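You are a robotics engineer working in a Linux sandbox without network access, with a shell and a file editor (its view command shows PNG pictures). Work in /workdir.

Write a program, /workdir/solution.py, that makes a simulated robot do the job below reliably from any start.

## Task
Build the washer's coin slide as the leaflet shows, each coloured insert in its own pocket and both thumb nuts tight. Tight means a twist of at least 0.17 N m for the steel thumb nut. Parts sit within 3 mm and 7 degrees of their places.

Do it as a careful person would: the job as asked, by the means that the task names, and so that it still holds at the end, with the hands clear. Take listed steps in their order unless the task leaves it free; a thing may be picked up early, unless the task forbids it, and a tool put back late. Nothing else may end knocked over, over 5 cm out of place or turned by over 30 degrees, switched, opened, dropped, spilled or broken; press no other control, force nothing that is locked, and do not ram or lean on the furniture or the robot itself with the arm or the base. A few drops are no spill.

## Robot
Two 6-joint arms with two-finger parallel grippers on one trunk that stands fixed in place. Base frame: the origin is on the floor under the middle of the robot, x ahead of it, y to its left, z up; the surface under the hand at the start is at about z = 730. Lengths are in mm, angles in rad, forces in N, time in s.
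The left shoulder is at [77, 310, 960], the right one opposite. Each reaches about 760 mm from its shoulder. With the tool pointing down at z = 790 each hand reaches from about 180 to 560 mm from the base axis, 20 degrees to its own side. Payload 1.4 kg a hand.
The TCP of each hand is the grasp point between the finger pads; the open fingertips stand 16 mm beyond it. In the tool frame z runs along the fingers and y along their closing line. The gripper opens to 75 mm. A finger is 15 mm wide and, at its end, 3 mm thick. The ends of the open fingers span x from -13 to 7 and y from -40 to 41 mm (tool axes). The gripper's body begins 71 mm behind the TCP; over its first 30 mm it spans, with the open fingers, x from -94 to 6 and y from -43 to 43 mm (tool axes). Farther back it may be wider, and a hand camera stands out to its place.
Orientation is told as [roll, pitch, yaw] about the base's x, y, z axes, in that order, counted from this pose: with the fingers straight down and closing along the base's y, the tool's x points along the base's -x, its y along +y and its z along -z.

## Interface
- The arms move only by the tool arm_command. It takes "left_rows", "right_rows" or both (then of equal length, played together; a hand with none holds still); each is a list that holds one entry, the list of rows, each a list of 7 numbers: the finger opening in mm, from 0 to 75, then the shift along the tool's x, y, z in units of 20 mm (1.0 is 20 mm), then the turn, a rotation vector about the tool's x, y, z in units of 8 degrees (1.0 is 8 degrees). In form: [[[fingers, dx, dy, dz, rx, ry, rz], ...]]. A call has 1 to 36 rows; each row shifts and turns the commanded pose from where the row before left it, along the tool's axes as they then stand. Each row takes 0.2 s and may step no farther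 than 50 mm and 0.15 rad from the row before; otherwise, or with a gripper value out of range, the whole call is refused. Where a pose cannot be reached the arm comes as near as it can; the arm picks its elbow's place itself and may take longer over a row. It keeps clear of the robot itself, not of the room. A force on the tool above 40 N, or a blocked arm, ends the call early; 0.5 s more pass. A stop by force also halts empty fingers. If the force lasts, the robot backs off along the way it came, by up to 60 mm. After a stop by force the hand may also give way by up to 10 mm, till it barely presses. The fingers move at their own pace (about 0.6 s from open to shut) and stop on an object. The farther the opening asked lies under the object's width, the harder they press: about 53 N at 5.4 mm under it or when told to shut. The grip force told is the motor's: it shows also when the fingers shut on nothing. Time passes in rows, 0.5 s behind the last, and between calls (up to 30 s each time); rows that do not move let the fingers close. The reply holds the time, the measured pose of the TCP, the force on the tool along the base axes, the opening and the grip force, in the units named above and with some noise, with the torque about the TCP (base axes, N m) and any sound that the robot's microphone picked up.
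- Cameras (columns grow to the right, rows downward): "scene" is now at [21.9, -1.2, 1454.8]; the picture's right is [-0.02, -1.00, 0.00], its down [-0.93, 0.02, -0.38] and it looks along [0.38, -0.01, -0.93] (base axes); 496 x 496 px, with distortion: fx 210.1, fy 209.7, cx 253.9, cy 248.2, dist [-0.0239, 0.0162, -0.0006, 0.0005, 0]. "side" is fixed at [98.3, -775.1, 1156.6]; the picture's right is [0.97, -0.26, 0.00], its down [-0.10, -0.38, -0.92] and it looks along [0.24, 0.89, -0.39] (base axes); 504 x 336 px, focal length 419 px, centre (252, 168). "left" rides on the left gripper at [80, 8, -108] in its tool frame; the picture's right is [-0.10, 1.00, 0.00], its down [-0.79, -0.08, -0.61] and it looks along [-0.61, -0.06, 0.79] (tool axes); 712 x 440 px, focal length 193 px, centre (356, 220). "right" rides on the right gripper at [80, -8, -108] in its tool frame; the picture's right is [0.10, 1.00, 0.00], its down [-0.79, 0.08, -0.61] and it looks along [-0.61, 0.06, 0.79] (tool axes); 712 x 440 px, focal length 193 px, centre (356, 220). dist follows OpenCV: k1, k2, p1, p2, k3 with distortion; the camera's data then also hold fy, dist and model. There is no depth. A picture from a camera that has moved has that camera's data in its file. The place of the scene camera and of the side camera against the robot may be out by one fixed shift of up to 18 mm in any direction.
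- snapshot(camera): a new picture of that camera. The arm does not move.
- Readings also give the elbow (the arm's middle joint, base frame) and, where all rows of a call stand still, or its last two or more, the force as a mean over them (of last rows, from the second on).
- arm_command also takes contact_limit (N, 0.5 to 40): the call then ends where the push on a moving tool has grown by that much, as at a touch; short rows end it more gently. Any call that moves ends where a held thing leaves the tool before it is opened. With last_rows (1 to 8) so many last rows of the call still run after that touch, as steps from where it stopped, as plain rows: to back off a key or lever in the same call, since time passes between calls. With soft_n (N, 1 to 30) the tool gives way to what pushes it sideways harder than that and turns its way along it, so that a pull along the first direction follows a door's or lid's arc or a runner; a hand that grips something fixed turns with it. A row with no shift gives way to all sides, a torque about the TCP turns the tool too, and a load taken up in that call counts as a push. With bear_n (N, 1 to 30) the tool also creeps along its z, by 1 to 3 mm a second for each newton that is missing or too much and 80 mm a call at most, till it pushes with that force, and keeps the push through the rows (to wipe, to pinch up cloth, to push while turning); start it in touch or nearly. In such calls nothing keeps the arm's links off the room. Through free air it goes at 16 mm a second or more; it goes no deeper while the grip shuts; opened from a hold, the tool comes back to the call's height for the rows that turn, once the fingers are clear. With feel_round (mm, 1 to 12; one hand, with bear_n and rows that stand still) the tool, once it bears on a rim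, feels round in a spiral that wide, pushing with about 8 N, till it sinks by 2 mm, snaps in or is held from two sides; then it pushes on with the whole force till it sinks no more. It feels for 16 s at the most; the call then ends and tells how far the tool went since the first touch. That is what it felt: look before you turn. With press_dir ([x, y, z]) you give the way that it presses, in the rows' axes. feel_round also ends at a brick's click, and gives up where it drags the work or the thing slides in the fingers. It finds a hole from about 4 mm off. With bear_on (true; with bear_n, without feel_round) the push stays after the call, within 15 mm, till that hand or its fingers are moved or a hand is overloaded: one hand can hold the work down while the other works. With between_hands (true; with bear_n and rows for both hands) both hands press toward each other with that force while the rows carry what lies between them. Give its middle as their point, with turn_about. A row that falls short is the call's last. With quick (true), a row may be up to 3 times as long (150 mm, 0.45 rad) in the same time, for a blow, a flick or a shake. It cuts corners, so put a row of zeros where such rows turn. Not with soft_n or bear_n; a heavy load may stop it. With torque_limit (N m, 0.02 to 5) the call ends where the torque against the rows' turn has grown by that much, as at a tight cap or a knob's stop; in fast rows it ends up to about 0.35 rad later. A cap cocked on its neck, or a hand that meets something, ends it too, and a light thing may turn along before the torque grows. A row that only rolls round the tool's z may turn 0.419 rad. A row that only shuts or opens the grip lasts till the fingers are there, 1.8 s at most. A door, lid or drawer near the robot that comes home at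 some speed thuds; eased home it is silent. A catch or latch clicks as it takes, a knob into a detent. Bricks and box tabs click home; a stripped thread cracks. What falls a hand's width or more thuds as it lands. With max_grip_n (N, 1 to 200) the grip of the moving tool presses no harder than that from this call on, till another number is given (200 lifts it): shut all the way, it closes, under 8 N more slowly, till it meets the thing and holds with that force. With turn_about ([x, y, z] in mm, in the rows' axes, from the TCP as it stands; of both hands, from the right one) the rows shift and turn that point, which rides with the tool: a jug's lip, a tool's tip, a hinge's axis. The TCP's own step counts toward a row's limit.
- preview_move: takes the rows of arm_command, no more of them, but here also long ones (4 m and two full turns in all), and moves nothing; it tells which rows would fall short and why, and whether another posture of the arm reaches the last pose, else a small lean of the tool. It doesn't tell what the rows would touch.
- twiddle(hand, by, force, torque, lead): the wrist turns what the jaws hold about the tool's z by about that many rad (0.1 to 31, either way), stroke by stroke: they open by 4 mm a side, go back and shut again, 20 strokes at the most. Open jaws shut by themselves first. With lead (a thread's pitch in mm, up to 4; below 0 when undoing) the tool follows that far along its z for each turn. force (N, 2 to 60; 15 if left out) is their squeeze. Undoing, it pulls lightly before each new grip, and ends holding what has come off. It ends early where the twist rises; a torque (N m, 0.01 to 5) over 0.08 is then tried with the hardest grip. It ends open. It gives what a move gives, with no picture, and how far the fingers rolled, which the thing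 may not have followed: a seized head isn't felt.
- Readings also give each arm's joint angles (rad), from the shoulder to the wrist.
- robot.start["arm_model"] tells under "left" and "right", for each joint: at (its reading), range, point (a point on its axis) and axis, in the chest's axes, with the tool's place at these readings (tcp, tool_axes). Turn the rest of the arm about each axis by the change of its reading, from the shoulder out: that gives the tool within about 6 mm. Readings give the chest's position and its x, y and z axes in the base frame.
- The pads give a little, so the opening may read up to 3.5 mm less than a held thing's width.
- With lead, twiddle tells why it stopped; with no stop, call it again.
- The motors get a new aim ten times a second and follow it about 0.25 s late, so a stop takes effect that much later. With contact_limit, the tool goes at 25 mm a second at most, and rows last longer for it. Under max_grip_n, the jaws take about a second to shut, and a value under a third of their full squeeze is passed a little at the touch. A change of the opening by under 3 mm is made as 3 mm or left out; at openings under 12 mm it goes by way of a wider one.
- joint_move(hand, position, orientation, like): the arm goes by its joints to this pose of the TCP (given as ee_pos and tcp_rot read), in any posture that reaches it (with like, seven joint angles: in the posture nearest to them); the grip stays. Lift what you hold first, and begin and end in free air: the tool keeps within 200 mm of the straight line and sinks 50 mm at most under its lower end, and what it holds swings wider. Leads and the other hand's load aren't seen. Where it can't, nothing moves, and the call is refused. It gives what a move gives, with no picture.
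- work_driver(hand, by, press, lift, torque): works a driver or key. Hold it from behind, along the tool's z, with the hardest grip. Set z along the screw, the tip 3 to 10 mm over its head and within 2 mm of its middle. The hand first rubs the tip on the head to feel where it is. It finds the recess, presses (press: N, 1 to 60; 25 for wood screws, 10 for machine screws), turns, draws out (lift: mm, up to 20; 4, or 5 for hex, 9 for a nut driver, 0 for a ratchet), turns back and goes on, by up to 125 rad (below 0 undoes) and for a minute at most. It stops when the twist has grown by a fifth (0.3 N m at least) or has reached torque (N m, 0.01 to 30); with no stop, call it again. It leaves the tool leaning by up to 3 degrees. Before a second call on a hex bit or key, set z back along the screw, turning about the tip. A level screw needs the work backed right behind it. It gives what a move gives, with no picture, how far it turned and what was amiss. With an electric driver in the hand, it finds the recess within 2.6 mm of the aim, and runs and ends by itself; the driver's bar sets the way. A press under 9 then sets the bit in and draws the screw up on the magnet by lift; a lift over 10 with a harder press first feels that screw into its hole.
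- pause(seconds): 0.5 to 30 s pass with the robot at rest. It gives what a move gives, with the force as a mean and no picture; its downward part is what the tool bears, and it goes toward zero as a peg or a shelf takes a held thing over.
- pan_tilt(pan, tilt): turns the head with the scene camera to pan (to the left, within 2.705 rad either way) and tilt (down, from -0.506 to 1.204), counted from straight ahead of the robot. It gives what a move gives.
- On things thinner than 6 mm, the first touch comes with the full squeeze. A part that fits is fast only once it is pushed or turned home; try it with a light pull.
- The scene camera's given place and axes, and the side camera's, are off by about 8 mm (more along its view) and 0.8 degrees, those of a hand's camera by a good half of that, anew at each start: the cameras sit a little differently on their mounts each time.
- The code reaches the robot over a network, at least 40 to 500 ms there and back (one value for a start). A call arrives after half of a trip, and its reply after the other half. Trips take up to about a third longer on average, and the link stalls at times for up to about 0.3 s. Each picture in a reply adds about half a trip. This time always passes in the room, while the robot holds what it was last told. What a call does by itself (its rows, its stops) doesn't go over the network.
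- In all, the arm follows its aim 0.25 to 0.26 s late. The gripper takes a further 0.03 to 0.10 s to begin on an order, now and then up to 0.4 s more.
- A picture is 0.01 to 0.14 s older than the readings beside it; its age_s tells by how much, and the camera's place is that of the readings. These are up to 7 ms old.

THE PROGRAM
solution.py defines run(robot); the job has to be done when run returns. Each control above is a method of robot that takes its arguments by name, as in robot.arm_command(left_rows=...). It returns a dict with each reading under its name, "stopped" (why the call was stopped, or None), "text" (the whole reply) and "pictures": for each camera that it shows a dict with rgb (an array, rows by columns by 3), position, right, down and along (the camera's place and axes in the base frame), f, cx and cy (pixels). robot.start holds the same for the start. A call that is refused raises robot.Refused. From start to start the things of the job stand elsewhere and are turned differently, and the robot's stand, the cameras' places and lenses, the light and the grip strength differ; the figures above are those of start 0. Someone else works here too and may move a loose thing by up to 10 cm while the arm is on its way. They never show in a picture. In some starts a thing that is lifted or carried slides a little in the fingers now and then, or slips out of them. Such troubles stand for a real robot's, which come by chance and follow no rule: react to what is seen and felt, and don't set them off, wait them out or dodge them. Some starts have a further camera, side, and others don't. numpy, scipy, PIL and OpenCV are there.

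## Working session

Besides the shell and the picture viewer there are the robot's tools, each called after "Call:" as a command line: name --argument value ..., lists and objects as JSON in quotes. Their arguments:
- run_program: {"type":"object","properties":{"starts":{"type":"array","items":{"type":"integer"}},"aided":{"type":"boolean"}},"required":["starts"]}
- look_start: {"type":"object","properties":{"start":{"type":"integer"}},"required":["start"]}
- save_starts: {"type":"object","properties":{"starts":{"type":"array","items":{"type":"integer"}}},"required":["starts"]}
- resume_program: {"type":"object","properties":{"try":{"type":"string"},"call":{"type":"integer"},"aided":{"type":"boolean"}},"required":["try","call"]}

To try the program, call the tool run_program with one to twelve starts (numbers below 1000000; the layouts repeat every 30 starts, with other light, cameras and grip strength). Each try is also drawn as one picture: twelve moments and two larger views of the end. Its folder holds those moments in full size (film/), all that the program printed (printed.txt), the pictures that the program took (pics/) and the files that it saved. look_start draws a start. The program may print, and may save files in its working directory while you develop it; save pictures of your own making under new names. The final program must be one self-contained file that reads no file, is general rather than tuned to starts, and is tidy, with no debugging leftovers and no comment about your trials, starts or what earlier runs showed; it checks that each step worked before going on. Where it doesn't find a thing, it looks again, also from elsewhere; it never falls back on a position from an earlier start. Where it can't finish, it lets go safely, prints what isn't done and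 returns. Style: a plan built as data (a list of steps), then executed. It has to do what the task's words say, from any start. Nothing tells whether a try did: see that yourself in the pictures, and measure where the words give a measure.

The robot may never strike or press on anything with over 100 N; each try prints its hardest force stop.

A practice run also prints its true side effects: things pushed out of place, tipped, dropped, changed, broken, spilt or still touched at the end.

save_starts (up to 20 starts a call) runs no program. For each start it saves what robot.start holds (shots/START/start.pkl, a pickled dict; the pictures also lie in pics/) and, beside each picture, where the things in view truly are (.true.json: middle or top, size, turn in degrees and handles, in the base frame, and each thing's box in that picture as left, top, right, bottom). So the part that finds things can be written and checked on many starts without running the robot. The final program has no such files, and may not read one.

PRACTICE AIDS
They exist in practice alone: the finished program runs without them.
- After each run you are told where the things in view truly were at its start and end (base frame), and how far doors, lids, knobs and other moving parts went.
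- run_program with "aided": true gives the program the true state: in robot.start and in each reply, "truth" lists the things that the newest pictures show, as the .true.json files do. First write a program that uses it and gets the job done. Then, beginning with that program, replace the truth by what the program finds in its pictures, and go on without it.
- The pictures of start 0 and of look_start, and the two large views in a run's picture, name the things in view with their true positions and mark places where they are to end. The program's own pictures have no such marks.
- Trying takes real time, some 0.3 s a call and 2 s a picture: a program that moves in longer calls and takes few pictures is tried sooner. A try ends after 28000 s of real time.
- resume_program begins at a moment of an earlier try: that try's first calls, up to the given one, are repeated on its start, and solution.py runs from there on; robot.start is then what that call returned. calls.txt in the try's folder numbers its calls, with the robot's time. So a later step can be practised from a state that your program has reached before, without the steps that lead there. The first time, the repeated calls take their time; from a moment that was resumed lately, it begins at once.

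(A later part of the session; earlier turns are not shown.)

```bash
cd /workdir && sed -n 886,930p runs/028_start33/notes.txt | cut -c1-260; cat src/k_steps.py
```

```text
824 MOVE price plate right [-122 -290 21] True True 1.02 43.00 [-0.61 -0.00 -0.79] [-0.61 0.00 -0.79]
827   track 0.36 0.52 [-3.1 -1.0 -1.2|-0.4 -1.4 -1.6]
827 refit price plate 0.36 [-0.70 -0.83 0.17] #326(0.61) T[-1 -1 -0.2] tilt9
827 over [-4.3 -0.3 -1.5|0.1 0.9 -0.1]
831   track 0.42 0.48 [-0.8 -0.1 -0.4|-0.4 0.8 1.0]
831 refit price plate 0.42 [-0.30 -0.01 0.17] #327(0.59) T[-1 -1 -0.3] tilt9
831 at [-2.9 -0.3 -3.4|-0.1 0.6 0.2]
834   track 0.37 0.40 [-0.4 -0.1 -0.5|0.1 0.5 -1.0]
834 refit price plate 0.37 [-0.20 -0.11 -0.18] #328(0.59) T[-1 -0 -0.2] tilt9
834 at [-0.2 0.2 0.1|0.4 -0.2 -0.5]
835 width 42.00 43.00 32.20
836 closed 0.32 [-0.09 0.13 0.06] [-0.00 0.00 -0.00] #329(0.58) T[-1 -0 -0.1] tilt9
837 lifted [6.2 1.1 4.0|0.2 -1.3 0.1]
839   track 0.30 0.45 [1.3 0.2 0.6|0.0 -5.5 0.0]
839 hold 0.30 #330(0.51) T[-2 1 -0.2] tilt8
839 arrive [4.9 2.2 4.1|0.6 -1.0 0.6]
841   track 0.36 0.49 [3.1 0.1 -1.6|0.1 8.4 -0.1]
841 hold 0.36 #331(0.45) T[-1 0 0.0] tilt8
841 hover [2.1 0.6 3.3|0.2 -0.6 0.2]
845   track 0.40 0.57 [2.9 0.1 -1.6|0.1 8.5 -0.0]
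845 hold 0.40 #332(0.48) T[-1 -0 -0.2] tilt9
845 hover [0.8 1.0 2.0|0.1 -0.3 0.5]
847   track 0.37 0.59 [2.8 0.1 -1.6|0.1 8.5 0.1]
847 hold 0.59 #333(0.49) T[-5 -0 1.3] tilt9
847 SLID [2.8 0.1 -1.6|0.1 8.5 0.1]
847 hover [0.5 -0.2 1.4|-0.4 -8.6 0.8]
851   track 0.18 0.45 [0.2 0.1 -1.8|0.0 2.5 0.0]
851 hold 0.45 #334(0.46) T[-5 -0 2.3] tilt17
851 SLID [0.2 0.1 -1.8|0.0 2.5 0.0]
851 hover [1.5 0.0 1.6|-0.3 -3.0 0.2]
855   track 0.33 0.35 [1.7 0.1 -0.1|0.1 0.2 -0.0]
855 hold 0.33 #335(0.50) T[-5 -0 2.4] tilt17
855 hover [0.0 0.3 0.8|-0.1 -2.7 -0.0]
860   track 0.41 0.45 [1.5 0.1 -0.2|0.1 0.8 -0.0]
860 hold 0.41 #336(0.49) T[-5 0 3.0] tilt17
860 down [-0.3 0.4 -4.3|0.2 2.7 -0.4] [-0.24 -0.18 0.00]
862   track 0.43 0.49 [1.4 0.1 -0.1|0.1 1.1 0.0]
862 hold 0.43 #337(0.49) T[-5 -0 1.7] tilt22
862 seated [-7.6 -5.4 -13.0|-1.1 2.1 0.0]
865   track 0.01 0.02 [-1.9 -1.1 1.2|1.1 -0.2 0.2]
865 refit price plate 0.01 [-0.54 -0.97 0.90] #338(0.57) T[-35 5 -24.2] tilt90
865 placed [0.0 -0.0 0.0|0.0 0.0 0.0]
874 inspect price plate 0.01 0.11 lead 1.06 [16 -5 -6] [-0.00 0.00 1.00] [0.12 0.99 0.08] #340(0.71) #341(0.62) #342(0.79) #343(0.67) T[-51 10 -16.9] tilt90
891 searched [-146 144 -106 185] []
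900 inspect price plate 0.27 0.24 lead 1.68 [-2.47 -0.61 0.10] [-0.10 0.16 0.98] [-0.01 0.25 0.97] #355(0.63) #356(0.75) #357(0.87) #358(0.43) T[-90 35 24.3] tilt90


# ---------------------------------------------------------------- the job, as the leaflet shows it

class Step:
    """A part and its place, in the work frame or on a part built in before.

    On its way in it passes rims, at these heights above its seat; it may be let go of up to drop mm above.
    With a torque (N m), it is then screwed down."""

    def __init__(self, kind, place, rims, drop, turn=UPRIGHT, on=None, torque=0.0):
        self.kind, self.rims, self.drop, self.on, self.torque = kind, rims, drop, on, torque
        self.place = pose(place, turn)

    def goal(self, parts):
        for part in parts:
            if part.built_in and part.kind is self.on:
                return levelled(part.kind, part.T) @ self.place
        return self.place

    def goals(self, parts):
        """Poses at which the part may be let go of, each with its cost."""
        return [(pose(height * UP) @ spun_level(self.kind, self.goal(parts)), height / 8)
                for height in np.linspace(0, self.drop, 4 if self.drop else 1)]

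    def seats(self, parts):
        """Poses at which the part counts as placed; a nut may be anywhere along its thread."""
        return [pose(-depth * UP) @ self.goal(parts) for depth in ((0, 3, 6) if self.torque else (0,))]

    def holds(self, part, parts):
        return any(is_at(part, seat) for seat in self.seats(parts))


POCKET_FLOOR = 3.0
POCKETS = [(7, 19, BLACK), (53, 19, YELLOW), (7, 0, BLUE), (53, 0, GREEN), (7, -19, YELLOW), (53, -19, BLACK)]
INNER_STEPS = [*(Step(ROLLER, (x, y, FLOOR_Z), [25], 15) for x, y in PINS),
               Step(CARRIER, (0, -56.5, FLOOR_Z), [18, 9], 5.5, rz(-QUARTER)),
               Step(RATCHET, (-41, 0, POCKET_FLOOR), [10], 4, on=CARRIER),
               *(Step(SPRING, (x, 69 + 21.5, FLOOR_Z + 7.5), [26, 13], 3, ON_FACE) for x in (19.1, -19.1)),
               *(Step(kind, (x, y, POCKET_FLOOR), [10], 4, on=CARRIER) for x, y, kind in POCKETS)]
OUTER_STEPS = [Step(COVER, (0, 26, PILLAR_TOP), [17], 0, rz(-QUARTER)),
               *(Step(NUT, (x, y, STUD_TOP - 5.5), [5.5], 0, torque=0.17) for x, y in STUDS),
               Step(PLATE, (-13.1, 0, 10), [16], 6, on=COVER)]
PLAN = INNER_STEPS + OUTER_STEPS
```

```bash
cd /workdir && cat src/j_work.py
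```

```text
# ---------------------------------------------------------------- handling parts

LIGHT_GRIP, GRIP, FIRM_GRIP = 12, 35, 60
GLIMPSED, RECOGNISED = 0.17, 0.23
PROBES = raised(np.vstack([circle(0, 0, radius, 4) for radius in (0, 1.6, 2.8)]), 0)
TIME_ALLOWED = 5000.0


def between_pads(kind, T, grasp, tool):
    """The pose that a part at T takes as the fingers close on it."""
    normal = facing(kind, grasp[:3, 1])[0]
    pivot = apply(T, kind.middle - normal * ((kind.middle - grasp[:3, 3]) @ normal))
    shift = tool[:3, 1] * ((tool[:3, 3] - pivot) @ tool[:3, 1])
    return nudged(T, np.r_[shift, np.cross(T[:3, :3] @ normal, tool[:3, 1])], pivot)


def surroundings(point, reach):
    x, y = point[:2]
    return max(x - reach, TABLE[0] - 5), x + reach, y - reach, y + reach


class Handler(Bench):
    """Picks parts up and puts them down, with the hand's camera watching each stage."""

    def look(self, arm):
        picture = arm.snapshot()
        self.localise(arm, picture)
        arm.model.trust(picture)
        return picture

    def closeup(self, part, pictures, colour_weight=0.0, terrain=BARE):
        """Colour counts for little here, as the gripper's shadow falls on the part."""
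        return Closeup(part.kind, pictures, part.middle(), 14, self.bodies(part), terrain, self.seats(part.kind), colour_weight)

    def inspect(self, part):
        """Looks at a part from near by and from several sides; tells whether it is there."""
        point, kind = part.middle(), part.kind
        points = point + raised(circle(0, 0, 10 + 0.5 * kind.radius, 6), 4)
        pictures = []
        for count, rise in ((4, 0), (3, 8), (3, 16)):
            pictures += self.survey(self.arm_for(point), points, pictures, count, rise + 20 + 0.8 * kind.radius + max(point[2], 0))
            closeup = self.closeup(part, pictures, 0.15, self.terrain(part))
            options = closeup.rest(part.T), closeup.rest(closeup.home_in(part.T, 2.0)), closeup.search()
            found = closeup.either_way(max(options, key=lambda p: p.fit))
            note("inspect", kind.name, part.fit, found.fit, "lead", found.lead, found.middle() - part.middle(), part.T[2, :3], found.T[2, :3], pictures[-count:], found)
            if found.fit < GLIMPSED or found.fit > RECOGNISED and found.lead > (1.5 if kind in INSERTS else 1.1):
                break
        if found.fit < RECOGNISED:
            self.phantoms.append((kind, point))
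            return False
        part.T, part.doubt, part.fit = found.T, found.doubt, found.fit
        part.certain = part.inspected = True
        return True

    def refit(self, part, pictures, spread):
        """Brings a resting part's pose in line with new pictures."""
        sliding = doubts(np.eye(3), [1, 1, 0.3], np.array([0.2, 0.2, 0.7]) / part.kind.radius)
        found = self.closeup(part, pictures).track(part.T, part.doubt + spread ** 2 * sliding, part.doubt + 12 * sliding)
        note("refit", part.kind.name, found.fit, found.middle() - part.middle(), pictures, found)
        if found.fit > GLIMPSED:
            part.T, part.doubt = found.T, found.doubt
        return found.fit

    def reach_for(self, move):
        """Brings the open fingers down beside a part; gives the height from which they came."""
        arm, part, gap = move.arm, move.part, move.gaps[0]
        self.use(arm)
        arm.recommand()
        arm.opening = min(move.width + 2 * gap, FULL_OPENING)
        terrain, tool = self.terrain(), part.T @ move.grasp
        rise = max(terrain.depth(tool[None], gripper_points(round(arm.opening), arm.hand), 2)[0], 0) + 7
        arm.travel(pose((rise + 8) * UP) @ tool, terrain, 7)
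        picture = self.look(arm)
        least = GLIMPSED / 2 * picture.shows(picture.project(part.middle())) if part.inspected else GLIMPSED
        if self.refit(part, [picture], 1.5) < least:
            raise Mishap("the %s is not there" % part.kind.name)
        note("over", arm.miss(pose((rise + 8) * UP) @ part.T @ move.grasp, TIP * UP))
        tolerances = np.r_[1.3 + np.abs(tool[:2, 1]) * (gap - NARROW_GAP) / 4, 2.5, 0.03, 0.03, 0.03]
        arm.line(pose(rise * UP) @ part.T @ move.grasp)
        arm.settle(pose(rise * UP) @ part.T @ move.grasp, TIP * UP, tolerances, 5)
        if abs(arm.miss(pose(rise * UP) @ part.T @ move.grasp, TIP * UP)[:3] @ tool[:3, 1]) > gap:
            raise Mishap("the fingers did not get over the " + part.kind.name)
        arm.line(pose(UP) @ part.T @ move.grasp, 6.0)
        tolerances[2] = 1.3
        for _ in range(4):
            self.refit(part, [self.look(arm)], 0.7)
            miss = arm.miss(part.T @ move.grasp, TIP * UP)
            note("at", miss)
            if np.abs(miss / tolerances).max() < 1.3 or abs(miss[:3] @ tool[:3, 1]) > gap + 4:
                break
            arm.settle(part.T @ move.grasp, TIP * UP, tolerances, 2)
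        if np.abs(arm.miss(part.T @ move.grasp, TIP * UP) / tolerances).max() > 3.5:
            raise Mishap("the fingers did not get down beside the " + part.kind.name)
        return rise

    def pick(self, move):
        arm, part, kind = move.arm, move.part, move.part.kind
        rise = self.reach_for(move)
        arm.grip(0, max_grip_n=FIRM_GRIP if kind.weight else GRIP)
        note("width", arm.width, move.width, arm.reply[arm.hand + "_grip_force"])
        if not facing(kind, move.grasp[:3, 1])[1] - 3.5 < arm.width < move.width + 2:
            raise Mishap("the fingers missed the " + kind.name)
        part.resting, part.origin, arm.held = False, part.T, part
        part.in_view = inv(arm.tool() @ arm.model.mount) @ between_pads(kind, part.T, move.grasp, arm.tool())
        picture = self.look(arm)
        part.T = between_pads(kind, part.T, move.grasp, arm.tool())
        level = np.array([UP, arm.tool()[:3, 1], np.cross(UP, arm.tool()[:3, 1])]).T
        found = self.closeup(part, [picture]).align(part.T, doubts(level, [0.3, 0.4, 1.2], [0.006, 0.02, 0.006]))
        note("closed", found.fit, (found.middle() - part.middle()) @ level, twist_between(found.T, part.T, part.middle())[3:] @ level, [picture], found)
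        part.in_view = part.as_gripped = inv(picture.pose) @ found.T
        arm.load = kind.weight, apply(arm.carried(), [kind.balance, 0, 6])
        goal = pose((rise + 12) * UP) @ arm.tool()
        arm.line(goal, 9.0, False)
        note("lifted", arm.miss(goal, TIP * UP))
        if arm.miss(goal, TIP * UP)[2] > rise + 8:
            arm.held, part.resting = None, True
            raise Mishap("the %s is stuck" % kind.name)

    def check_hold(self, move):
        """Looks where the hand is, and whether the held part has slid in the fingers."""
        arm, part = move.arm, move.part
        picture = self.look(arm)
        part.T, axes = picture.pose @ part.in_view, arm.tool()[:3, :3]
        closeup, still = self.closeup(part, [picture]), doubts(axes, [0.15, 0.1, 0.15], [0.002, 0.004, 0.002])
        found = max(closeup.track(part.T, still, doubts(axes, [3, 0.3, 3], [0.006, 0.12, 0.006])),
                    closeup.align(picture.pose @ part.as_gripped, still), key=lambda p: p.fit)
        note("hold", found.fit, [picture], found)
        if apart(found, part.T) > 0.8:
            note("SLID", twist_between(found.T, part.T, part.middle()))
            part.T, part.in_view = found.T, inv(picture.pose) @ found.T
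        slide = twist_between(arm.carried() @ move.grasp, HOME, TIP * UP)
        if move.square and (np.linalg.norm(slide[:3]) > 8 or np.linalg.norm(slide[3:]) > 14 * DEG):
            raise Mishap("the %s slid too far in the fingers" % part.kind.name)

    def lower(self, move, seat, rims):
        """Carries the held part over its seat, and feels it in past the rims that it meets at the given heights.

        Each time that it lands on a rim, the aim is offset against the way that it drifted."""
        arm, kind = move.arm, move.part.kind
        depth = move.target[2, 3] - seat[2, 3]
        lowest = kind.middle + seat[2, :3] * (apply(seat, kind.points)[:, 2].min() - apply(seat, kind.middle)[2])
        offset = 0.3 * unit((arm.model.foot - seat[:3, 3]) * [1, 1, 0])
        tolerances = np.r_[0.5, 0.5, 1.5, 0.02, 0.02, min(0.02, 0.8 / kind.radius)]
        tolerances *= 1 if move.final else np.array([6, 6, 1, 1.5, 1.5, 4])

        def aim(height):
            return pose(offset + height * UP) @ seat @ inv(arm.carried()), apply(arm.carried(), lowest)

        def hover(height):
            for _ in range(5):
                self.check_hold(move)
                note("hover", arm.miss(*aim(height)))
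                if np.abs(arm.miss(*aim(height)) / tolerances).max() < 1.3:
                    break
                arm.settle(*aim(height), tolerances, 3)

        arm.travel(aim(rims[0] + 25)[0], self.terrain(), 7 + kind.radius / 8)
        self.check_hold(move)
        note("arrive", arm.miss(*aim(rims[0] + 25)))
        arm.line(aim(rims[0] + 6)[0], 6.0)
        hover(rims[0] + 4)
        for rim in rims:
            for spot in PROBES:
                arm.nudge(*aim(max(rim - 7, depth - 1.5)), tolerances, False, 1.5)
                self.check_hold(move)
                landing = offset - arm.miss(*aim(rim))[:3]
                note("down", np.r_[landing, -arm.miss(*aim(rim))[3:]], offset)
                if not move.final or landing[2] < -min(3, rim - depth - 1):
                    break
                offset = np.clip(offset + 0.45 * (spot - landing), -3.5, 3.5) * [1, 1, 0]
                arm.nudge(*aim(rim + 4), tolerances, False)
                hover(rim + 4)
            else:
                raise Mishap("the %s did not go in" % kind.name)
        if rims[-1] - 7 > depth or kind.weight or landing[2] > 2.5:
            arm.load = NO_LOAD
            arm.line(aim(depth - 1)[0], 5.0, False)
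            self.check_hold(move)
            note("seated", arm.miss(*aim(depth)))

    def let_go(self, arm, opening):
        """Opens the fingers and lifts them clear."""
        arm.held, arm.load = None, NO_LOAD
        arm.grip(min(opening, FULL_OPENING))
        rise = max(self.terrain().depth(arm.tool()[None], arm.points(), 1)[0], 5) + 15
        arm.line(pose(rise * UP) @ arm.tool(), 8.0, False)

    def put(self, move, step=None):
        arm, part, middle = move.arm, move.part, move.part.kind.middle
        seat = move.target
        if move.final:
            seat = pose((apply(step.goal(self.parts), middle) - apply(seat, middle)) * UP) @ seat
        self.lower(move, seat, step.rims if move.final else [0])
        part.resting, part.T, part.doubt = True, seat, doubts(np.eye(3), [1, 1, 1.5], [0.02] * 3)
        self.let_go(arm, move.width + 2 * move.gaps[1])
        part.fit = self.refit(part, [self.look(arm)], 1.0)
        turned_over = part.kind.lookalikes and (part.origin[2, :3] @ seat[2, :3] < 0.8 or part.origin[2, 3] < -5)
        part.certain = part.fit > 0.25 and is_at(part, seat) and not turned_over
        note("placed", twist_between(part.T, seat, part.middle()))

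    def free_hand(self, arm):
        """Sets down what the hand still holds, and opens it."""
        if arm.held:
            arm.grip(0)
        try:
            if arm.held and arm.width > 2:
                move = plan_rest(arm, self.terrain())
                note("REST", move.cost, move.target[:3, 3])
                if np.isfinite(move.cost):
                    return self.put(move)
                arm.line(pose(self.terrain().depth(arm.tool()[None], arm.points())[0] * UP) @ arm.tool(), 6.0, False)
        except Mishap:
            pass
        if arm.held:
            arm.held.T = arm.tool() @ arm.carried()
        self.let_go(arm, arm.opening or arm.width + 2 * NARROW_GAP)

    def find_again(self, part):
        """Looks for a part where it was last, and then all around there."""
        if not (part.resting and self.inspect(part)):
            self.parts.remove(part)
            self.search_region(surroundings(part.middle(), 115 + part.kind.radius))


# ---------------------------------------------------------------- screwing a nut down

FRICTION_TORQUE = 0.14


class Screwing:
    """Turns a nut down its stud stroke by stroke: first with a light grip, and near its seat firmly and slowly."""

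    def __init__(self, handler, nut):
        arms = sorted(handler.arms, key=lambda arm: arm is not handler.active)
        self.handler, self.nut, self.axis, self.bias = handler, nut, nut.middle(), np.zeros(3)
        self.arm, self.grasp, self.angle = plan_strokes(nut, arms, handler.terrain(nut))
        note("STROKES", self.arm.hand, self.angle / DEG, self.grasp[2, :3])
        self.unseen = 0

    def gap(self):
        return self.nut.T[2, 3] - NUT_SEAT

    def sight(self):
        """Sees how far down its stud the nut is."""
        nut, picture = self.nut, self.handler.look(self.arm)
        closeup, doubt = self.handler.closeup(nut, [picture]), doubts(np.eye(3), [0.3, 0.3, 1], [0.01] * 3)
        found = max((closeup.align(pose([*self.axis[:2], z]), doubt, 1.2) for z in np.arange(NUT_SEAT, STUD_TOP, 1.2)),
                    key=lambda p: p.fit)
        note("nut", found.fit, found.T[:3, 3] - [*nut.T[:2, 3], 52], [picture], found)
        self.unseen = 0 if found.fit > 0.2 else self.unseen + 1
        if self.unseen > 2:
            raise Mishap("the nut is not on its stud")
        if not self.unseen:
            nut.T = pose([*self.axis[:2], found.T[2, 3]])

    def approach(self):
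        arm = self.arm
        self.handler.use(arm)
        arm.recommand()
        arm.opening = NUT_OPENING
        arm.travel(pose(25 * UP) @ self.nut.T @ self.grasp, self.handler.terrain(), 7)
        self.sight()
        arm.line(self.nut.T @ self.grasp)

    def turn(self, start, angle, pace, **options):
        """Turns the nut from a pose of the tool; tells whether it went all the way."""
        sunk = min(NUT_PITCH * angle / (2 * math.pi), self.gap())
        end = nudged(start, np.r_[-max(sunk, 0) * UP, -angle * UP], self.axis)
        done = self.arm.swing(end, self.axis, -angle, pace, **options)
        self.nut.T = pose(-sunk * done * UP) @ self.nut.T
        note("stroke", done, self.arm.reply[self.arm.hand + "_grip_force"], self.arm.width, self.twist(), self.arm.miss(end, TIP * UP))
        if self.arm.width < 15:
            raise Mishap("the nut is not between the fingers")
        return done

    def stroke(self, force, pace, **options):
        """Grips the nut, turns it and comes back open; tells whether it turned freely."""
        arm = self.arm
        arm.settle(self.nut.T @ self.grasp, TIP * UP, np.array([3, 3, 3, 0.06, 0.06, 0.2]), 2)
        start = self.nut.T @ self.grasp
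        free = self.turn(start, self.angle, pace, grip=0, max_grip_n=force, **options) and self.twist() < FRICTION_TORQUE
        if not free:
            arm.grip(NUT_OPENING)
        turned = wrap(-twist_between(arm.tool(), start, self.axis)[5] - self.angle / 2) + self.angle / 2
        arm.swing(pose(self.bias) @ self.nut.T @ self.grasp, self.axis, turned, 46.0, grip=NUT_OPENING)
        miss = arm.miss(self.nut.T @ self.grasp, TIP * UP)
        note("back", miss)
        self.bias = np.clip(self.bias + 0.5 * miss[:3], -8, 8)
        return free

    def twist(self):
        return self.arm.reply[self.arm.hand + "_ft_torque"][2]

    def pull_tight(self, torque):
        """Winds the wrist up against the nut, a few degrees at a time; tells whether the nut took the torque."""
        arm, turned = self.arm, 0.0
        arm.settle(self.nut.T @ self.grasp, TIP * UP, np.array([1.5, 1.5, 1.5, 0.04, 0.04, 0.2]), 3)
        arm.grip(0, max_grip_n=FIRM_GRIP)
        start = arm.tool()
        for angle in np.minimum(np.arange(4, 16), 9) * DEG:
            self.turn(arm.tool(), angle, 5.0)
            turned = -twist_between(arm.tool(), start, self.axis)[5]
            tight = self.twist() > torque + FRICTION_TORQUE
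            if tight or turned + 2 * angle > self.angle:
                break
        arm.follow([arm.q], 8.0)
        arm.swing(self.nut.T @ self.grasp, self.axis, turned, 20.0, grip=NUT_OPENING)
        return tight

    def tighten(self, torque):
        self.approach()
        for count in range(int(14 * 2 * math.pi / self.angle)):
            if self.gap() > 0.7:
                free = self.stroke(LIGHT_GRIP, 46.0)
            else:
                free = self.stroke(FIRM_GRIP, 20.0, torque_limit=torque)
            if not free or count % 3 == 2:
                self.sight()
            if not free and self.gap() < 1.5 and self.pull_tight(torque):
                return self.handler.let_go(self.arm, NUT_OPENING)
        raise Mishap("the nut did not come tight")


# ---------------------------------------------------------------- carrying out steps

class Builder(Handler):
    """Brings each part to its place, by as many moves as it takes."""

    def choose(self, step):
        """The loose part for a step: one that is there already, else the one that is easiest to take."""
        for bounds in (SCATTER, NEAR_TABLE, SCATTER, None):
            parts = [part for part in self.loose() if part.kind is step.kind]
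            if parts:
                return max(parts, key=lambda p: 2 * step.holds(p, self.parts) + abs(p.T[2, 2]) + p.fit)
            if bounds:
                self.search_region(bounds)
        raise Unfinished("no loose %s is to be seen" % step.kind.name)

    def next_move(self, part, step):
        """A move of the part toward its place or, if there is none, of a loose part that is in the way."""
        goals = step.goals(self.parts)
        move = plan_move(part, goals, self.arms, self.terrain(part))
        if np.isfinite(move.cost):
            return move

        def distance(point):
            return min(np.linalg.norm(point - apply(T, part.kind.middle)) for T in (part.T, goals[0][0]))

        def aside(other):
            terrain = self.terrain(other)
            places = [T for T in free_places(other, terrain, 100) if distance(T[:3, 3]) > 110]
            return plan_move(other, [(T, 1 - T[2, 2]) for T in places], self.arms, terrain, False)

        others = [p for p in self.loose() if p is not part and not p.kind.weight and distance(p.middle()) < 90]
        others.sort(key=lambda p: distance(p.middle()))
        blocking = (p for p in others if np.isfinite(plan_move(part, goals, self.arms, self.terrain(part, p)).cost))
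        for move in itertools.chain(map(aside, blocking), [plan_escape(part, self.arms, self.terrain(part))],
                                    map(aside, others)):
            if np.isfinite(move.cost):
                return move
        raise Mishap("there is no way to take the " + part.kind.name)

    def make(self, move, step):
        arm, tool = move.arm, move.part.T @ move.grasp
        note("MOVE", move.part.kind.name, arm.hand, move.part.middle(), move.final, move.square, move.cost, move.width, tool[2, :3], (move.target @ move.grasp)[2, :3])
        self.pick(move)
        if move.square:
            self.put(move, step)
        else:
            self.check_hold(move)
            self.free_hand(arm)

    def carry_out(self, step):
        for _ in range(16):
            if max(arm.reply["t"] for arm in self.arms) > TIME_ALLOWED:
                break
            part = self.choose(step)
            try:
                if not (part.certain and part.resting):
                    self.find_again(part)
                elif step.holds(part, self.parts):
                    if step.torque:
                        part.T = pose([*step.place[:2, 3], part.T[2, 3]])
                        Screwing(self, part).tighten(step.torque)
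                    part.built_in = step
                    return
                else:
                    move = self.next_move(part, step)
                    part = move.part
                    self.make(move, step)
            except Mishap as mishap:
                note("MISHAP", mishap)
                self.active.failures.append(self.active.tool())
                self.free_hand(self.active)
                self.find_again(part)
        raise Unfinished("the %s would not go to its place" % step.kind.name)

    def review(self, steps):
        """Looks over the parts that the steps built in; those that are not in place count as loose again."""
        parts = [part for part in self.parts if part.built_in in steps]
        points = np.array([part.middle() + 8 * UP for part in parts])
        pictures = self.survey(self.arm_for(points.mean(0)), points, [], 3, 120)
        for part in parts:
            part.doubt = doubts(np.eye(3), [0.5] * 3, [0.01] * 3)
            part.certain = self.refit(part, pictures, 0.5) > GLIMPSED
        for part in parts:
            if not (part.certain and part.built_in.holds(part, self.parts)):
                part.built_in, part.certain = None, False

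    def complete(self, steps):
        for _ in range(3):
            for step in self.undone(steps):
                self.carry_out(step)
            self.review(steps)
            if not self.undone(steps):
                return
        for step in self.undone(steps):
            self.carry_out(step)

    def stand_clear(self):
        if self.active:
            if self.active.held or not self.active.opening:
                self.free_hand(self.active)
            self.park(self.active)
```

```bash
cd /workdir && grep -h "refit price plate" runs/02[5-8]_*/notes.txt | awk '{print $NF}' | sort | uniq -c; grep -n "price plate" runs/028_start33/notes.txt | head -8 | cut -c1-250; cat src/c_parts.py
```

```text
     41 tilt0
      3 tilt105
      1 tilt116
      2 tilt7
      7 tilt9
      2 tilt90
4:54 found price plate 0.42 [-122 -290 21] [0.00 0.00 1.00] T[0 -0 -0.0] tilt0
886:824 MOVE price plate right [-122 -290 21] True True 1.02 43.00 [-0.61 -0.00 -0.79] [-0.61 0.00 -0.79]
888:827 refit price plate 0.36 [-0.70 -0.83 0.17] #326(0.61) T[-1 -1 -0.2] tilt9
891:831 refit price plate 0.42 [-0.30 -0.01 0.17] #327(0.59) T[-1 -1 -0.3] tilt9
894:834 refit price plate 0.37 [-0.20 -0.11 -0.18] #328(0.59) T[-1 -0 -0.2] tilt9
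926:865 refit price plate 0.01 [-0.54 -0.97 0.90] #338(0.57) T[-35 5 -24.2] tilt90
928:874 inspect price plate 0.01 0.11 lead 1.06 [16 -5 -6] [-0.00 0.00 1.00] [0.12 0.99 0.08] #340(0.71) #341(0.62) #342(0.79) #343(0.67) T[-51 10 -16.9] tilt90
930:900 inspect price plate 0.27 0.24 lead 1.68 [-2.47 -0.61 0.10] [-0.10 0.16 0.98] [-0.01 0.25 0.97] #355(0.63) #356(0.75) #357(0.87) #358(0.43) T[-90 35 24.3] tilt90


# ---------------------------------------------------------------- the parts
# A part's frame has its origin under its middle, and z up as it is built in; round parts have z along their axis.

QUARTER = math.pi / 2


class Kind:
    """A sort of part.

    tint: mean and spread of its redness, blueness and brightness against the board's wood.
    rests: the ways in which it lies, each with the range of headings that look different.
    grips: pairs of faces to hold it by: the axis across them, their block, and points for the pads to aim at.
    flips: half turns that change nothing. lookalikes: turns that change little.
    weight: in N, where it counts, with the x of the point of balance."""

    def __init__(self, name, shape, tint, rests, grips, flips=(), lookalikes=(), weight=(0, 0), is_round=False,
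                 middle=None):
        self.name, self.shape, self.tint, self.rests = name, shape, np.reshape(tint, (2, 3)), rests
        self.grips, (self.weight, self.balance), self.is_round = grips, weight, is_round
        self.points = shape.skin()
        self.middle = (self.points.min(0) + self.points.max(0)) / 2 if middle is None else middle
        self.radius = np.linalg.norm(self.points - self.middle, axis=1).max()
        self.lookalikes = [self.about_middle(turn) for turn in lookalikes]
        spins = np.arange(24 if is_round else 1) * 15 * DEG
        self.symmetries = np.array([self.about_middle(turn @ rz(a)) for turn in (np.eye(3), *flips) for a in spins])

    def about_middle(self, turn):
        return pose(self.middle - turn @ self.middle, turn)

    def likeness(self, tints):
        """From 0 to 1: how well tints (..., 3) agree with the kind's."""
        return 1 / (1 + (((tints - self.tint[0]) / self.tint[1]) ** 2).sum(-1) / 6) ** 2


class Part:
    """One part, where it is, and how sure that is (the covariance of a twist about its middle).

    origin: where it was last taken from. built_in: the step that it has served.
    in_view, as_gripped: its pose in the camera's axes while it is held, now and at first."""

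    def __init__(self, kind, T, doubt=None, fit=0.0):
        self.kind, self.T, self.doubt, self.fit, self.edge_fit, self.lead = kind, T, doubt, fit, fit, 1.0
        self.resting, self.certain, self.inspected = True, False, False
        self.origin, self.built_in, self.in_view, self.as_gripped = T, None, None, None

    def body(self):
        return self.kind.shape, self.T

    def middle(self):
        return apply(self.T, self.kind.middle)


def roller_shape():
    return Shape(2.5).post(0, 0, 9, 0, 18).ring(0, 0, 3.7, 18).ring(0, 0, 3.7, 0, -1)


def carrier_shape():
    shape = Shape(3.5).box(-101, 101, -29, 29, 0, 12.8, chamfer=1.5).box(87.8, 101, -23.1, 23.1, 12.8, 33.6)
    shape.rim(-90.8, -77.1, -7, 7, 12.8).rim(-67, -15, -6.64, 6.64, 12.8)
    for x, y in product((7, 53), (-19, 0, 19)):
        shape.rim(x - 13.5, x + 13.5, y - 4.6, y + 4.6, 12.8)
    return shape


def ratchet_shape():
    """Of the teeth's ridges, only the outer two stand out in a picture."""
    shape = Shape(2.5).box(-25.5, 25.5, -6, 6, 0, 18, chamfer=1.5, edges=("low", "side"))
    for side, (x, z) in product((-1, 1), ((25.5, 18), (21, 21))):
        shape.line(np.array([side * x, -6, z]), np.array([side * x, 6, z]), UP, np.array([side, 0, 0]))
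    for x in range(-21, 22, 6):
        ends = [np.array([[x - 3, y, 18], [x, y, 21], [x + 3, y, 18]], float) for y in (-6, 6)]
        shape.solid(*ends, ())
        for end, k in product(ends, (0, 2)):
            shape.line(end[k], end[1], unit([0, end[0, 1], 0]), unit([k - 1, 0, 1]))
    return shape


def insert_shape(slotted):
    shape = Shape(2.0).box(-13, 13, -4, 4, 0, 27, chamfer=1.5)
    return shape.rim(-11.5, 11.5, -1.35, 1.35, 27) if slotted else shape


def cover_shape():
    shape = Shape(4.0).box(-71, 71, -50, 50, 0, 6).box(-39, 12.8, -8, 8, 6, 26).rim(-35.1, 8.9, -3.05, 3.05, 26)
    return shape.ring(26, 40, 3.75, 6).ring(26, -40, 3.75, 6)


def nut_shape():
    shape = Shape(2.5).post(0, 0, 7, 0, 5.6).post(0, 0, 12.3, 5.6, 16.3).ring(0, 0, 2.6, 16.3).ring(0, 0, 2.6, 0, -1)
    for rib in raised(circle(0, 0, 12.3, 10), 0):
        shape.line(rib + 5.6 * UP, rib + 16.3 * UP, unit(rib), unit(rib), 0)
    return shape


def along(axis, *places):
    return [place * np.eye(3)[axis] for place in places]


UPRIGHT, ON_FACE, ON_SIDE, ON_HEAD = np.eye(3), rx(QUARTER), ry(QUARTER), rx(math.pi)
HALF_TURN = [rz(math.pi)]
QUARTER_TURNS = [ry(k * QUARTER) for k in (1, 2, 3)]
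INSERT_BLOCK, PLATE_BLOCK = (-13, 13, -4, 4, 1.5, 27), (-21.5, 21.5, -2.5, 2.5, 0, 42)

ROLLER = Kind("guide roller", roller_shape(), [-0.15, 0.25, 0.0, 0.06, 0.08, 0.2], [(UPRIGHT, 0), (ON_SIDE, math.pi)],
              [(1, (-3.5, 3.5, -9, 9, 0, 18), along(2, 9, 12)), (2, (-7, 7, -7, 7, 0, 18), along(2, 9))],
              flips=[ON_HEAD], is_round=True)
CARRIER = Kind("coin carrier", carrier_shape(), [-0.16, 0.2, -0.3, 0.1, 0.15, 0.5], [(UPRIGHT, 2 * math.pi)],
               [(0, (87.8, 101, -23.1, 23.1, 12.8, 33.6), [(94.4, y, 21) for y in (0, 4, -4)]),
                (1, (-101, 101, -29, 29, 1.5, 12.8), [(x, 0, 6) for x in (10, 14, 6, 18, 2)])],
               lookalikes=HALF_TURN, weight=(1.9, 12))
RATCHET = Kind("ratchet bar", ratchet_shape(), [0.08, -0.45, -0.65, 0.1, 0.18, 0.38],
               [(UPRIGHT, math.pi), (ON_FACE, 2 * math.pi)],
               [(axis, (-25.5, 25.5, -6, 6, 1.5, 18.5), along(2, 11, 15, 7)) for axis in (1, 0)],
               flips=HALF_TURN, lookalikes=[ON_HEAD])
SPRING = Kind("return spring", Shape(2.5).post(0, 0, 7.5, 0, 43), [0.5, 0.14, -0.9, 0.2, 0.15, 0.3], [(ON_SIDE, math.pi)],
              [(1, (-3.5, 3.5, -7.5, 7.5, 0, 43), along(2, 21.5, 26, 32)),
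               (2, (-6, 6, -6, 6, 0, 43), [(0, 0, 21.5), (3.5, 0, 21.5)])],
              flips=[ON_HEAD], is_round=True)
INSERTS = YELLOW, BLUE, GREEN, BLACK = [
    Kind(name + " insert", insert_shape(name != "black"), tint, [(UPRIGHT, math.pi), (ON_FACE, QUARTER)],
         [(0, INSERT_BLOCK, along(2, 19, 14, 23)), (1, INSERT_BLOCK, along(2, 19, 14, 23)),
          (2, (-13, 13, -4, 4, 0, 27), along(2, 13.5))], flips=HALF_TURN, lookalikes=QUARTER_TURNS)
    for name, tint in (("yellow", [0.05, -0.8, -0.4, 0.1, 0.2, 0.35]), ("blue", [-0.33, 0.65, -0.8, 0.15, 0.17, 0.35]),
                       ("green", [-0.6, -0.14, -0.55, 0.15, 0.15, 0.35]),
                       ("black", [-0.06, 0.12, -1.15, 0.11, 0.14, 0.35]))]
COVER = Kind("chute cover", cover_shape(), [-0.44, 0.55, -0.1, 0.1, 0.1, 0.3], [(UPRIGHT, 2 * math.pi)],
             [(0, (-39, 12.8, -8, 8, 6, 26), [(-13.1, 0, 16)]), (1, (-39, 12.8, -8, 8, 6, 26), [(-2, 0, 16)])],
             lookalikes=HALF_TURN, weight=(1.3, -2))
NUT = Kind("thumb nut", nut_shape(), [-0.11, 0.18, -0.42, 0.11, 0.18, 0.45],
           [(UPRIGHT, 0), (ON_HEAD, 0), (ON_SIDE, 2 * math.pi), (ry(46.6 * DEG), 2 * math.pi)],
           [(1, (-4.5, 4.5, -12.3, 12.3, 5.6, 16.3), along(2, 11)), (2, (-5, 5, -5, 5, 0, 16.3), along(2, 8.15))],
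           lookalikes=[ON_HEAD], is_round=True, middle=11 * UP)
PLATE = Kind("price plate", Shape(2.5).box(*PLATE_BLOCK), [-0.05, 0.14, -0.15, 0.1, 0.12, 0.3],
             [(rz(-math.pi), math.pi), (ON_FACE, QUARTER)], [(axis, PLATE_BLOCK, along(2, 30, 35)) for axis in (0, 1)],
             lookalikes=QUARTER_TURNS)
```

```bash
cd /workdir && export OMP_NUM_THREADS=1 OPENBLAS_NUM_THREADS=1; cat tiles.py; cat src/x_dev.py; ls runs/028_start33 runs/028_start33/pics | head -40
```

```text
import sys,pickle,cv2,numpy as np
# tiles.py RUN first last [words]
d=pickle.load(open(f'/workdir/runs/{sys.argv[1]}/log.pkl','rb'));a,b=map(int,sys.argv[2:4]);w=sys.argv[4:]
ims=[cv2.imdecode(im,1) for n,k,im in d['tiles'] if a<=n<=b and (not w or k in w)][:40];n=8
g=np.zeros((200*((len(ims)+n-1)//n),200*min(n,len(ims)),3),'u1')
for k,i in enumerate(ims): g[k//n*200:k//n*200+200,k%n*200:k%n*200+200]=i
cv2.imwrite('/workdir/v/a.png',g)


import pickle, time
class Spy:
    """dev: wraps the robot and logs calls"""
    def __init__(s,r): s._r=r; s.start=r.start; s.Refused=r.Refused; s.calls=[]; s.truth=r.start.get('truth'); s.arms={}
    def __getattr__(s,n):
        f=getattr(s._r,n)
        def g(**kw):
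            t=time.time(); r=f(**kw)
            if isinstance(r,dict):
                s.calls.append((n,kw,{k:v for k,v in r.items() if k not in('pictures','truth')},time.time()-t))
                if r.get('truth'): s.truth=r['truth']
                if r.get('stopped') or any('out of reach' in k for k in r): print('STOP',len(s.calls),n,r.get('stopped'),[(k,v) for k,v in r.items() if 'out of reach' in k])
            return r
        return g
MOVES=[]
_send=Arm.send
def send(self,commands,**o):
    q0=self.q.copy();c0=self.command.copy();r=_send(self,commands,**o)
    MOVES.append(dict(hand=self.hand,q0=q0,c0=c0,cs=np.array(commands),q=self.q.copy(),ok=r,t=self.reply['t'],load=self.load,rd=self.reading.copy()));return r
Arm.send=send
NOTES=[];TILES=[];SPY=[]
def _zoomed(pic,bodies,p,size,n=200):
    T=pic.pose;d=np.array(p,float)-T[:3,3];D=np.linalg.norm(d);d/=D;r=unit(np.cross(d,[0,0,1.]));dn=np.cross(d,r)
    g=(np.arange(n)-n/2+.5)/n*size;X=T[:3,3]+D*d+g[None,:,None]*r+g[:,None,None]*dn
    im=np.ascontiguousarray(pick(pic.rgb,pic.project(X),cv2.INTER_CUBIC)[...,::-1])
    for k,(s,F) in enumerate(bodies):
        Y=apply(F,Outline(pic,s,F,[b for j,b in enumerate(bodies) if j!=k]).rows[:,:3])-T[:3,3]
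        for a,b in np.c_[Y@r,Y@dn]/np.maximum(Y@d,1)[:,None]*D/size*n+n/2-.5:
            if 0<a<n and 0<b<n: cv2.circle(im,(int(a*8),int(b*8)),6,((255,0,255),(0,255,0))[k],-1,cv2.LINE_AA,3)
    return im
def _fmt(x):
    if isinstance(x,np.ndarray) and x.shape==(6,): return '[%.1f %.1f %.1f|%.1f %.1f %.1f]'%(*x[:3],*x[3:]/DEG)
    if isinstance(x,np.ndarray): return '['+' '.join(('%.2f' if np.abs(x).max()<9 else '%.0f')%v for v in x.ravel())+']'
    if isinstance(x,(float,np.floating)): return '%.2f'%x
    return str(x)
def _add(t):
    NOTES.append(t);open('notes.txt','a').write(t+'\n')
def note(*w):
    w=list(w);extra=''
    if isinstance(w[-1],Part):
        part=w.pop();pics=w.pop()
        for p in pics:
            im=_zoomed(p,[part.body(),(FIXTURE,HOME)],part.middle(),part.kind.radius*2.2+30)
            cv2.putText(im,'%d %s'%(p.number,w[0]),(3,13),0,.45,(0,0,0),3);cv2.putText(im,'%d %s'%(p.number,w[0]),(3,13),0,.45,(0,255,255),1)
            TILES.append((p.number,w[0],cv2.imencode('.jpg',im,[1,92])[1]));extra+=' #%d(%.2f)'%(p.number,getattr(p,'fit',0))
            SEEN.append((w[0],p,part.kind.name,part.T.copy()))
        extra+=_truth(part)
        if pics: TRUTHS[pics[-1].number]=SPY[0].truth
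    _add('%d '%len(SPY[0].calls)+' '.join(_fmt(x) for x in w)+extra)
SEEN=[];TRUTHS={}
_NAMES={'yellow coin insert':'yellow insert','black blank insert':'black insert','blue coin insert':'blue insert','green coin insert':'green insert'}
def _frame():
    th=SPY[0].start.get('truth')
    if not th: return None
    p=[t for t in th if t['name']=='price plate'][0];R=rz((p['yaw']+90)*DEG)
    return pose(np.r_[p['centre'][:2],740]-R@[*HOLDER,0],R)
def _truth(part):
    B=_frame()
    if B is None: return ''
    c=[(np.linalg.norm(apply(inv(B),t['centre'])-part.middle()),k,t) for k,t in enumerate(SPY[0].truth) if _NAMES.get(t['name'],t['name'])==part.kind.name]
    if not c: return ''
    t=min(c)[2];return ' T'+'[%.0f %.0f %.1f]'%tuple(apply(inv(B),t['centre'])-part.middle())+' tilt%s'%t['tilt']
def dump(b):
    pics={p.number:p for _,p,_,_ in SEEN};pics.update({p.number:p for p in b.pictures})
    for p in pics.values(): p.__dict__.pop('hues',None);p.thin_edges=None
    def slim(p):
        d=dict(p.__dict__);d['rgb']=cv2.imencode('.jpg',p.rgb,[1,96,cv2.IMWRITE_JPEG_SAMPLING_FACTOR,cv2.IMWRITE_JPEG_SAMPLING_FACTOR_444])[1];d['free']=cv2.imencode('.png',p.free)[1];return d
    pickle.dump(dict(tiles=TILES,moves=MOVES,models=[a.model.__dict__ for a in b.arms],seen=[(w,p.number,k,T) for w,p,k,T in SEEN],pics={n:slim(p) for n,p in pics.items()},survey=[p.number for p in b.pictures],
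        parts=[(p.kind.name,p.T,p.fit,bool(p.built_in)) for p in b.parts],obstacles=[T for _,T in b.obstacles],printed=b.printed,calls=[(n,r) for n,_,r,_ in SPY[0].calls],times=[c[3] for c in SPY[0].calls],truths=TRUTHS),open('log.pkl','wb'))
runs/028_start33:
calls.txt
film
film.png
log.pkl
notes.txt
pics
printed.txt
solution.py

runs/028_start33/pics:
000_left.json
000_left.png
000_right.json
000_right.png
000_scene.json
000_scene.png
000_side.json
000_side.png
006_scene.json
006_scene.png
009_left.json
009_left.png
011_left.json
011_left.png
014_left.json
014_left.png
017_left.json
017_left.png
020_left.json
020_left.png
023_left.json
023_left.png
025_left.json
025_left.png
028_left.json
028_left.png
030_left.json
030_left.png
033_left.json
```

```bash
cd /workdir && export OMP_NUM_THREADS=1 OPENBLAS_NUM_THREADS=1; python tiles.py 028_start33 326 339 && python -c "
import cv2
a=cv2.imread('v/a.png');cv2.imwrite('v/a.png',cv2.resize(a,None,fx=1.2,fy=1.2,interpolation=cv2.INTER_CUBIC))"
```

```text
(no output)
```

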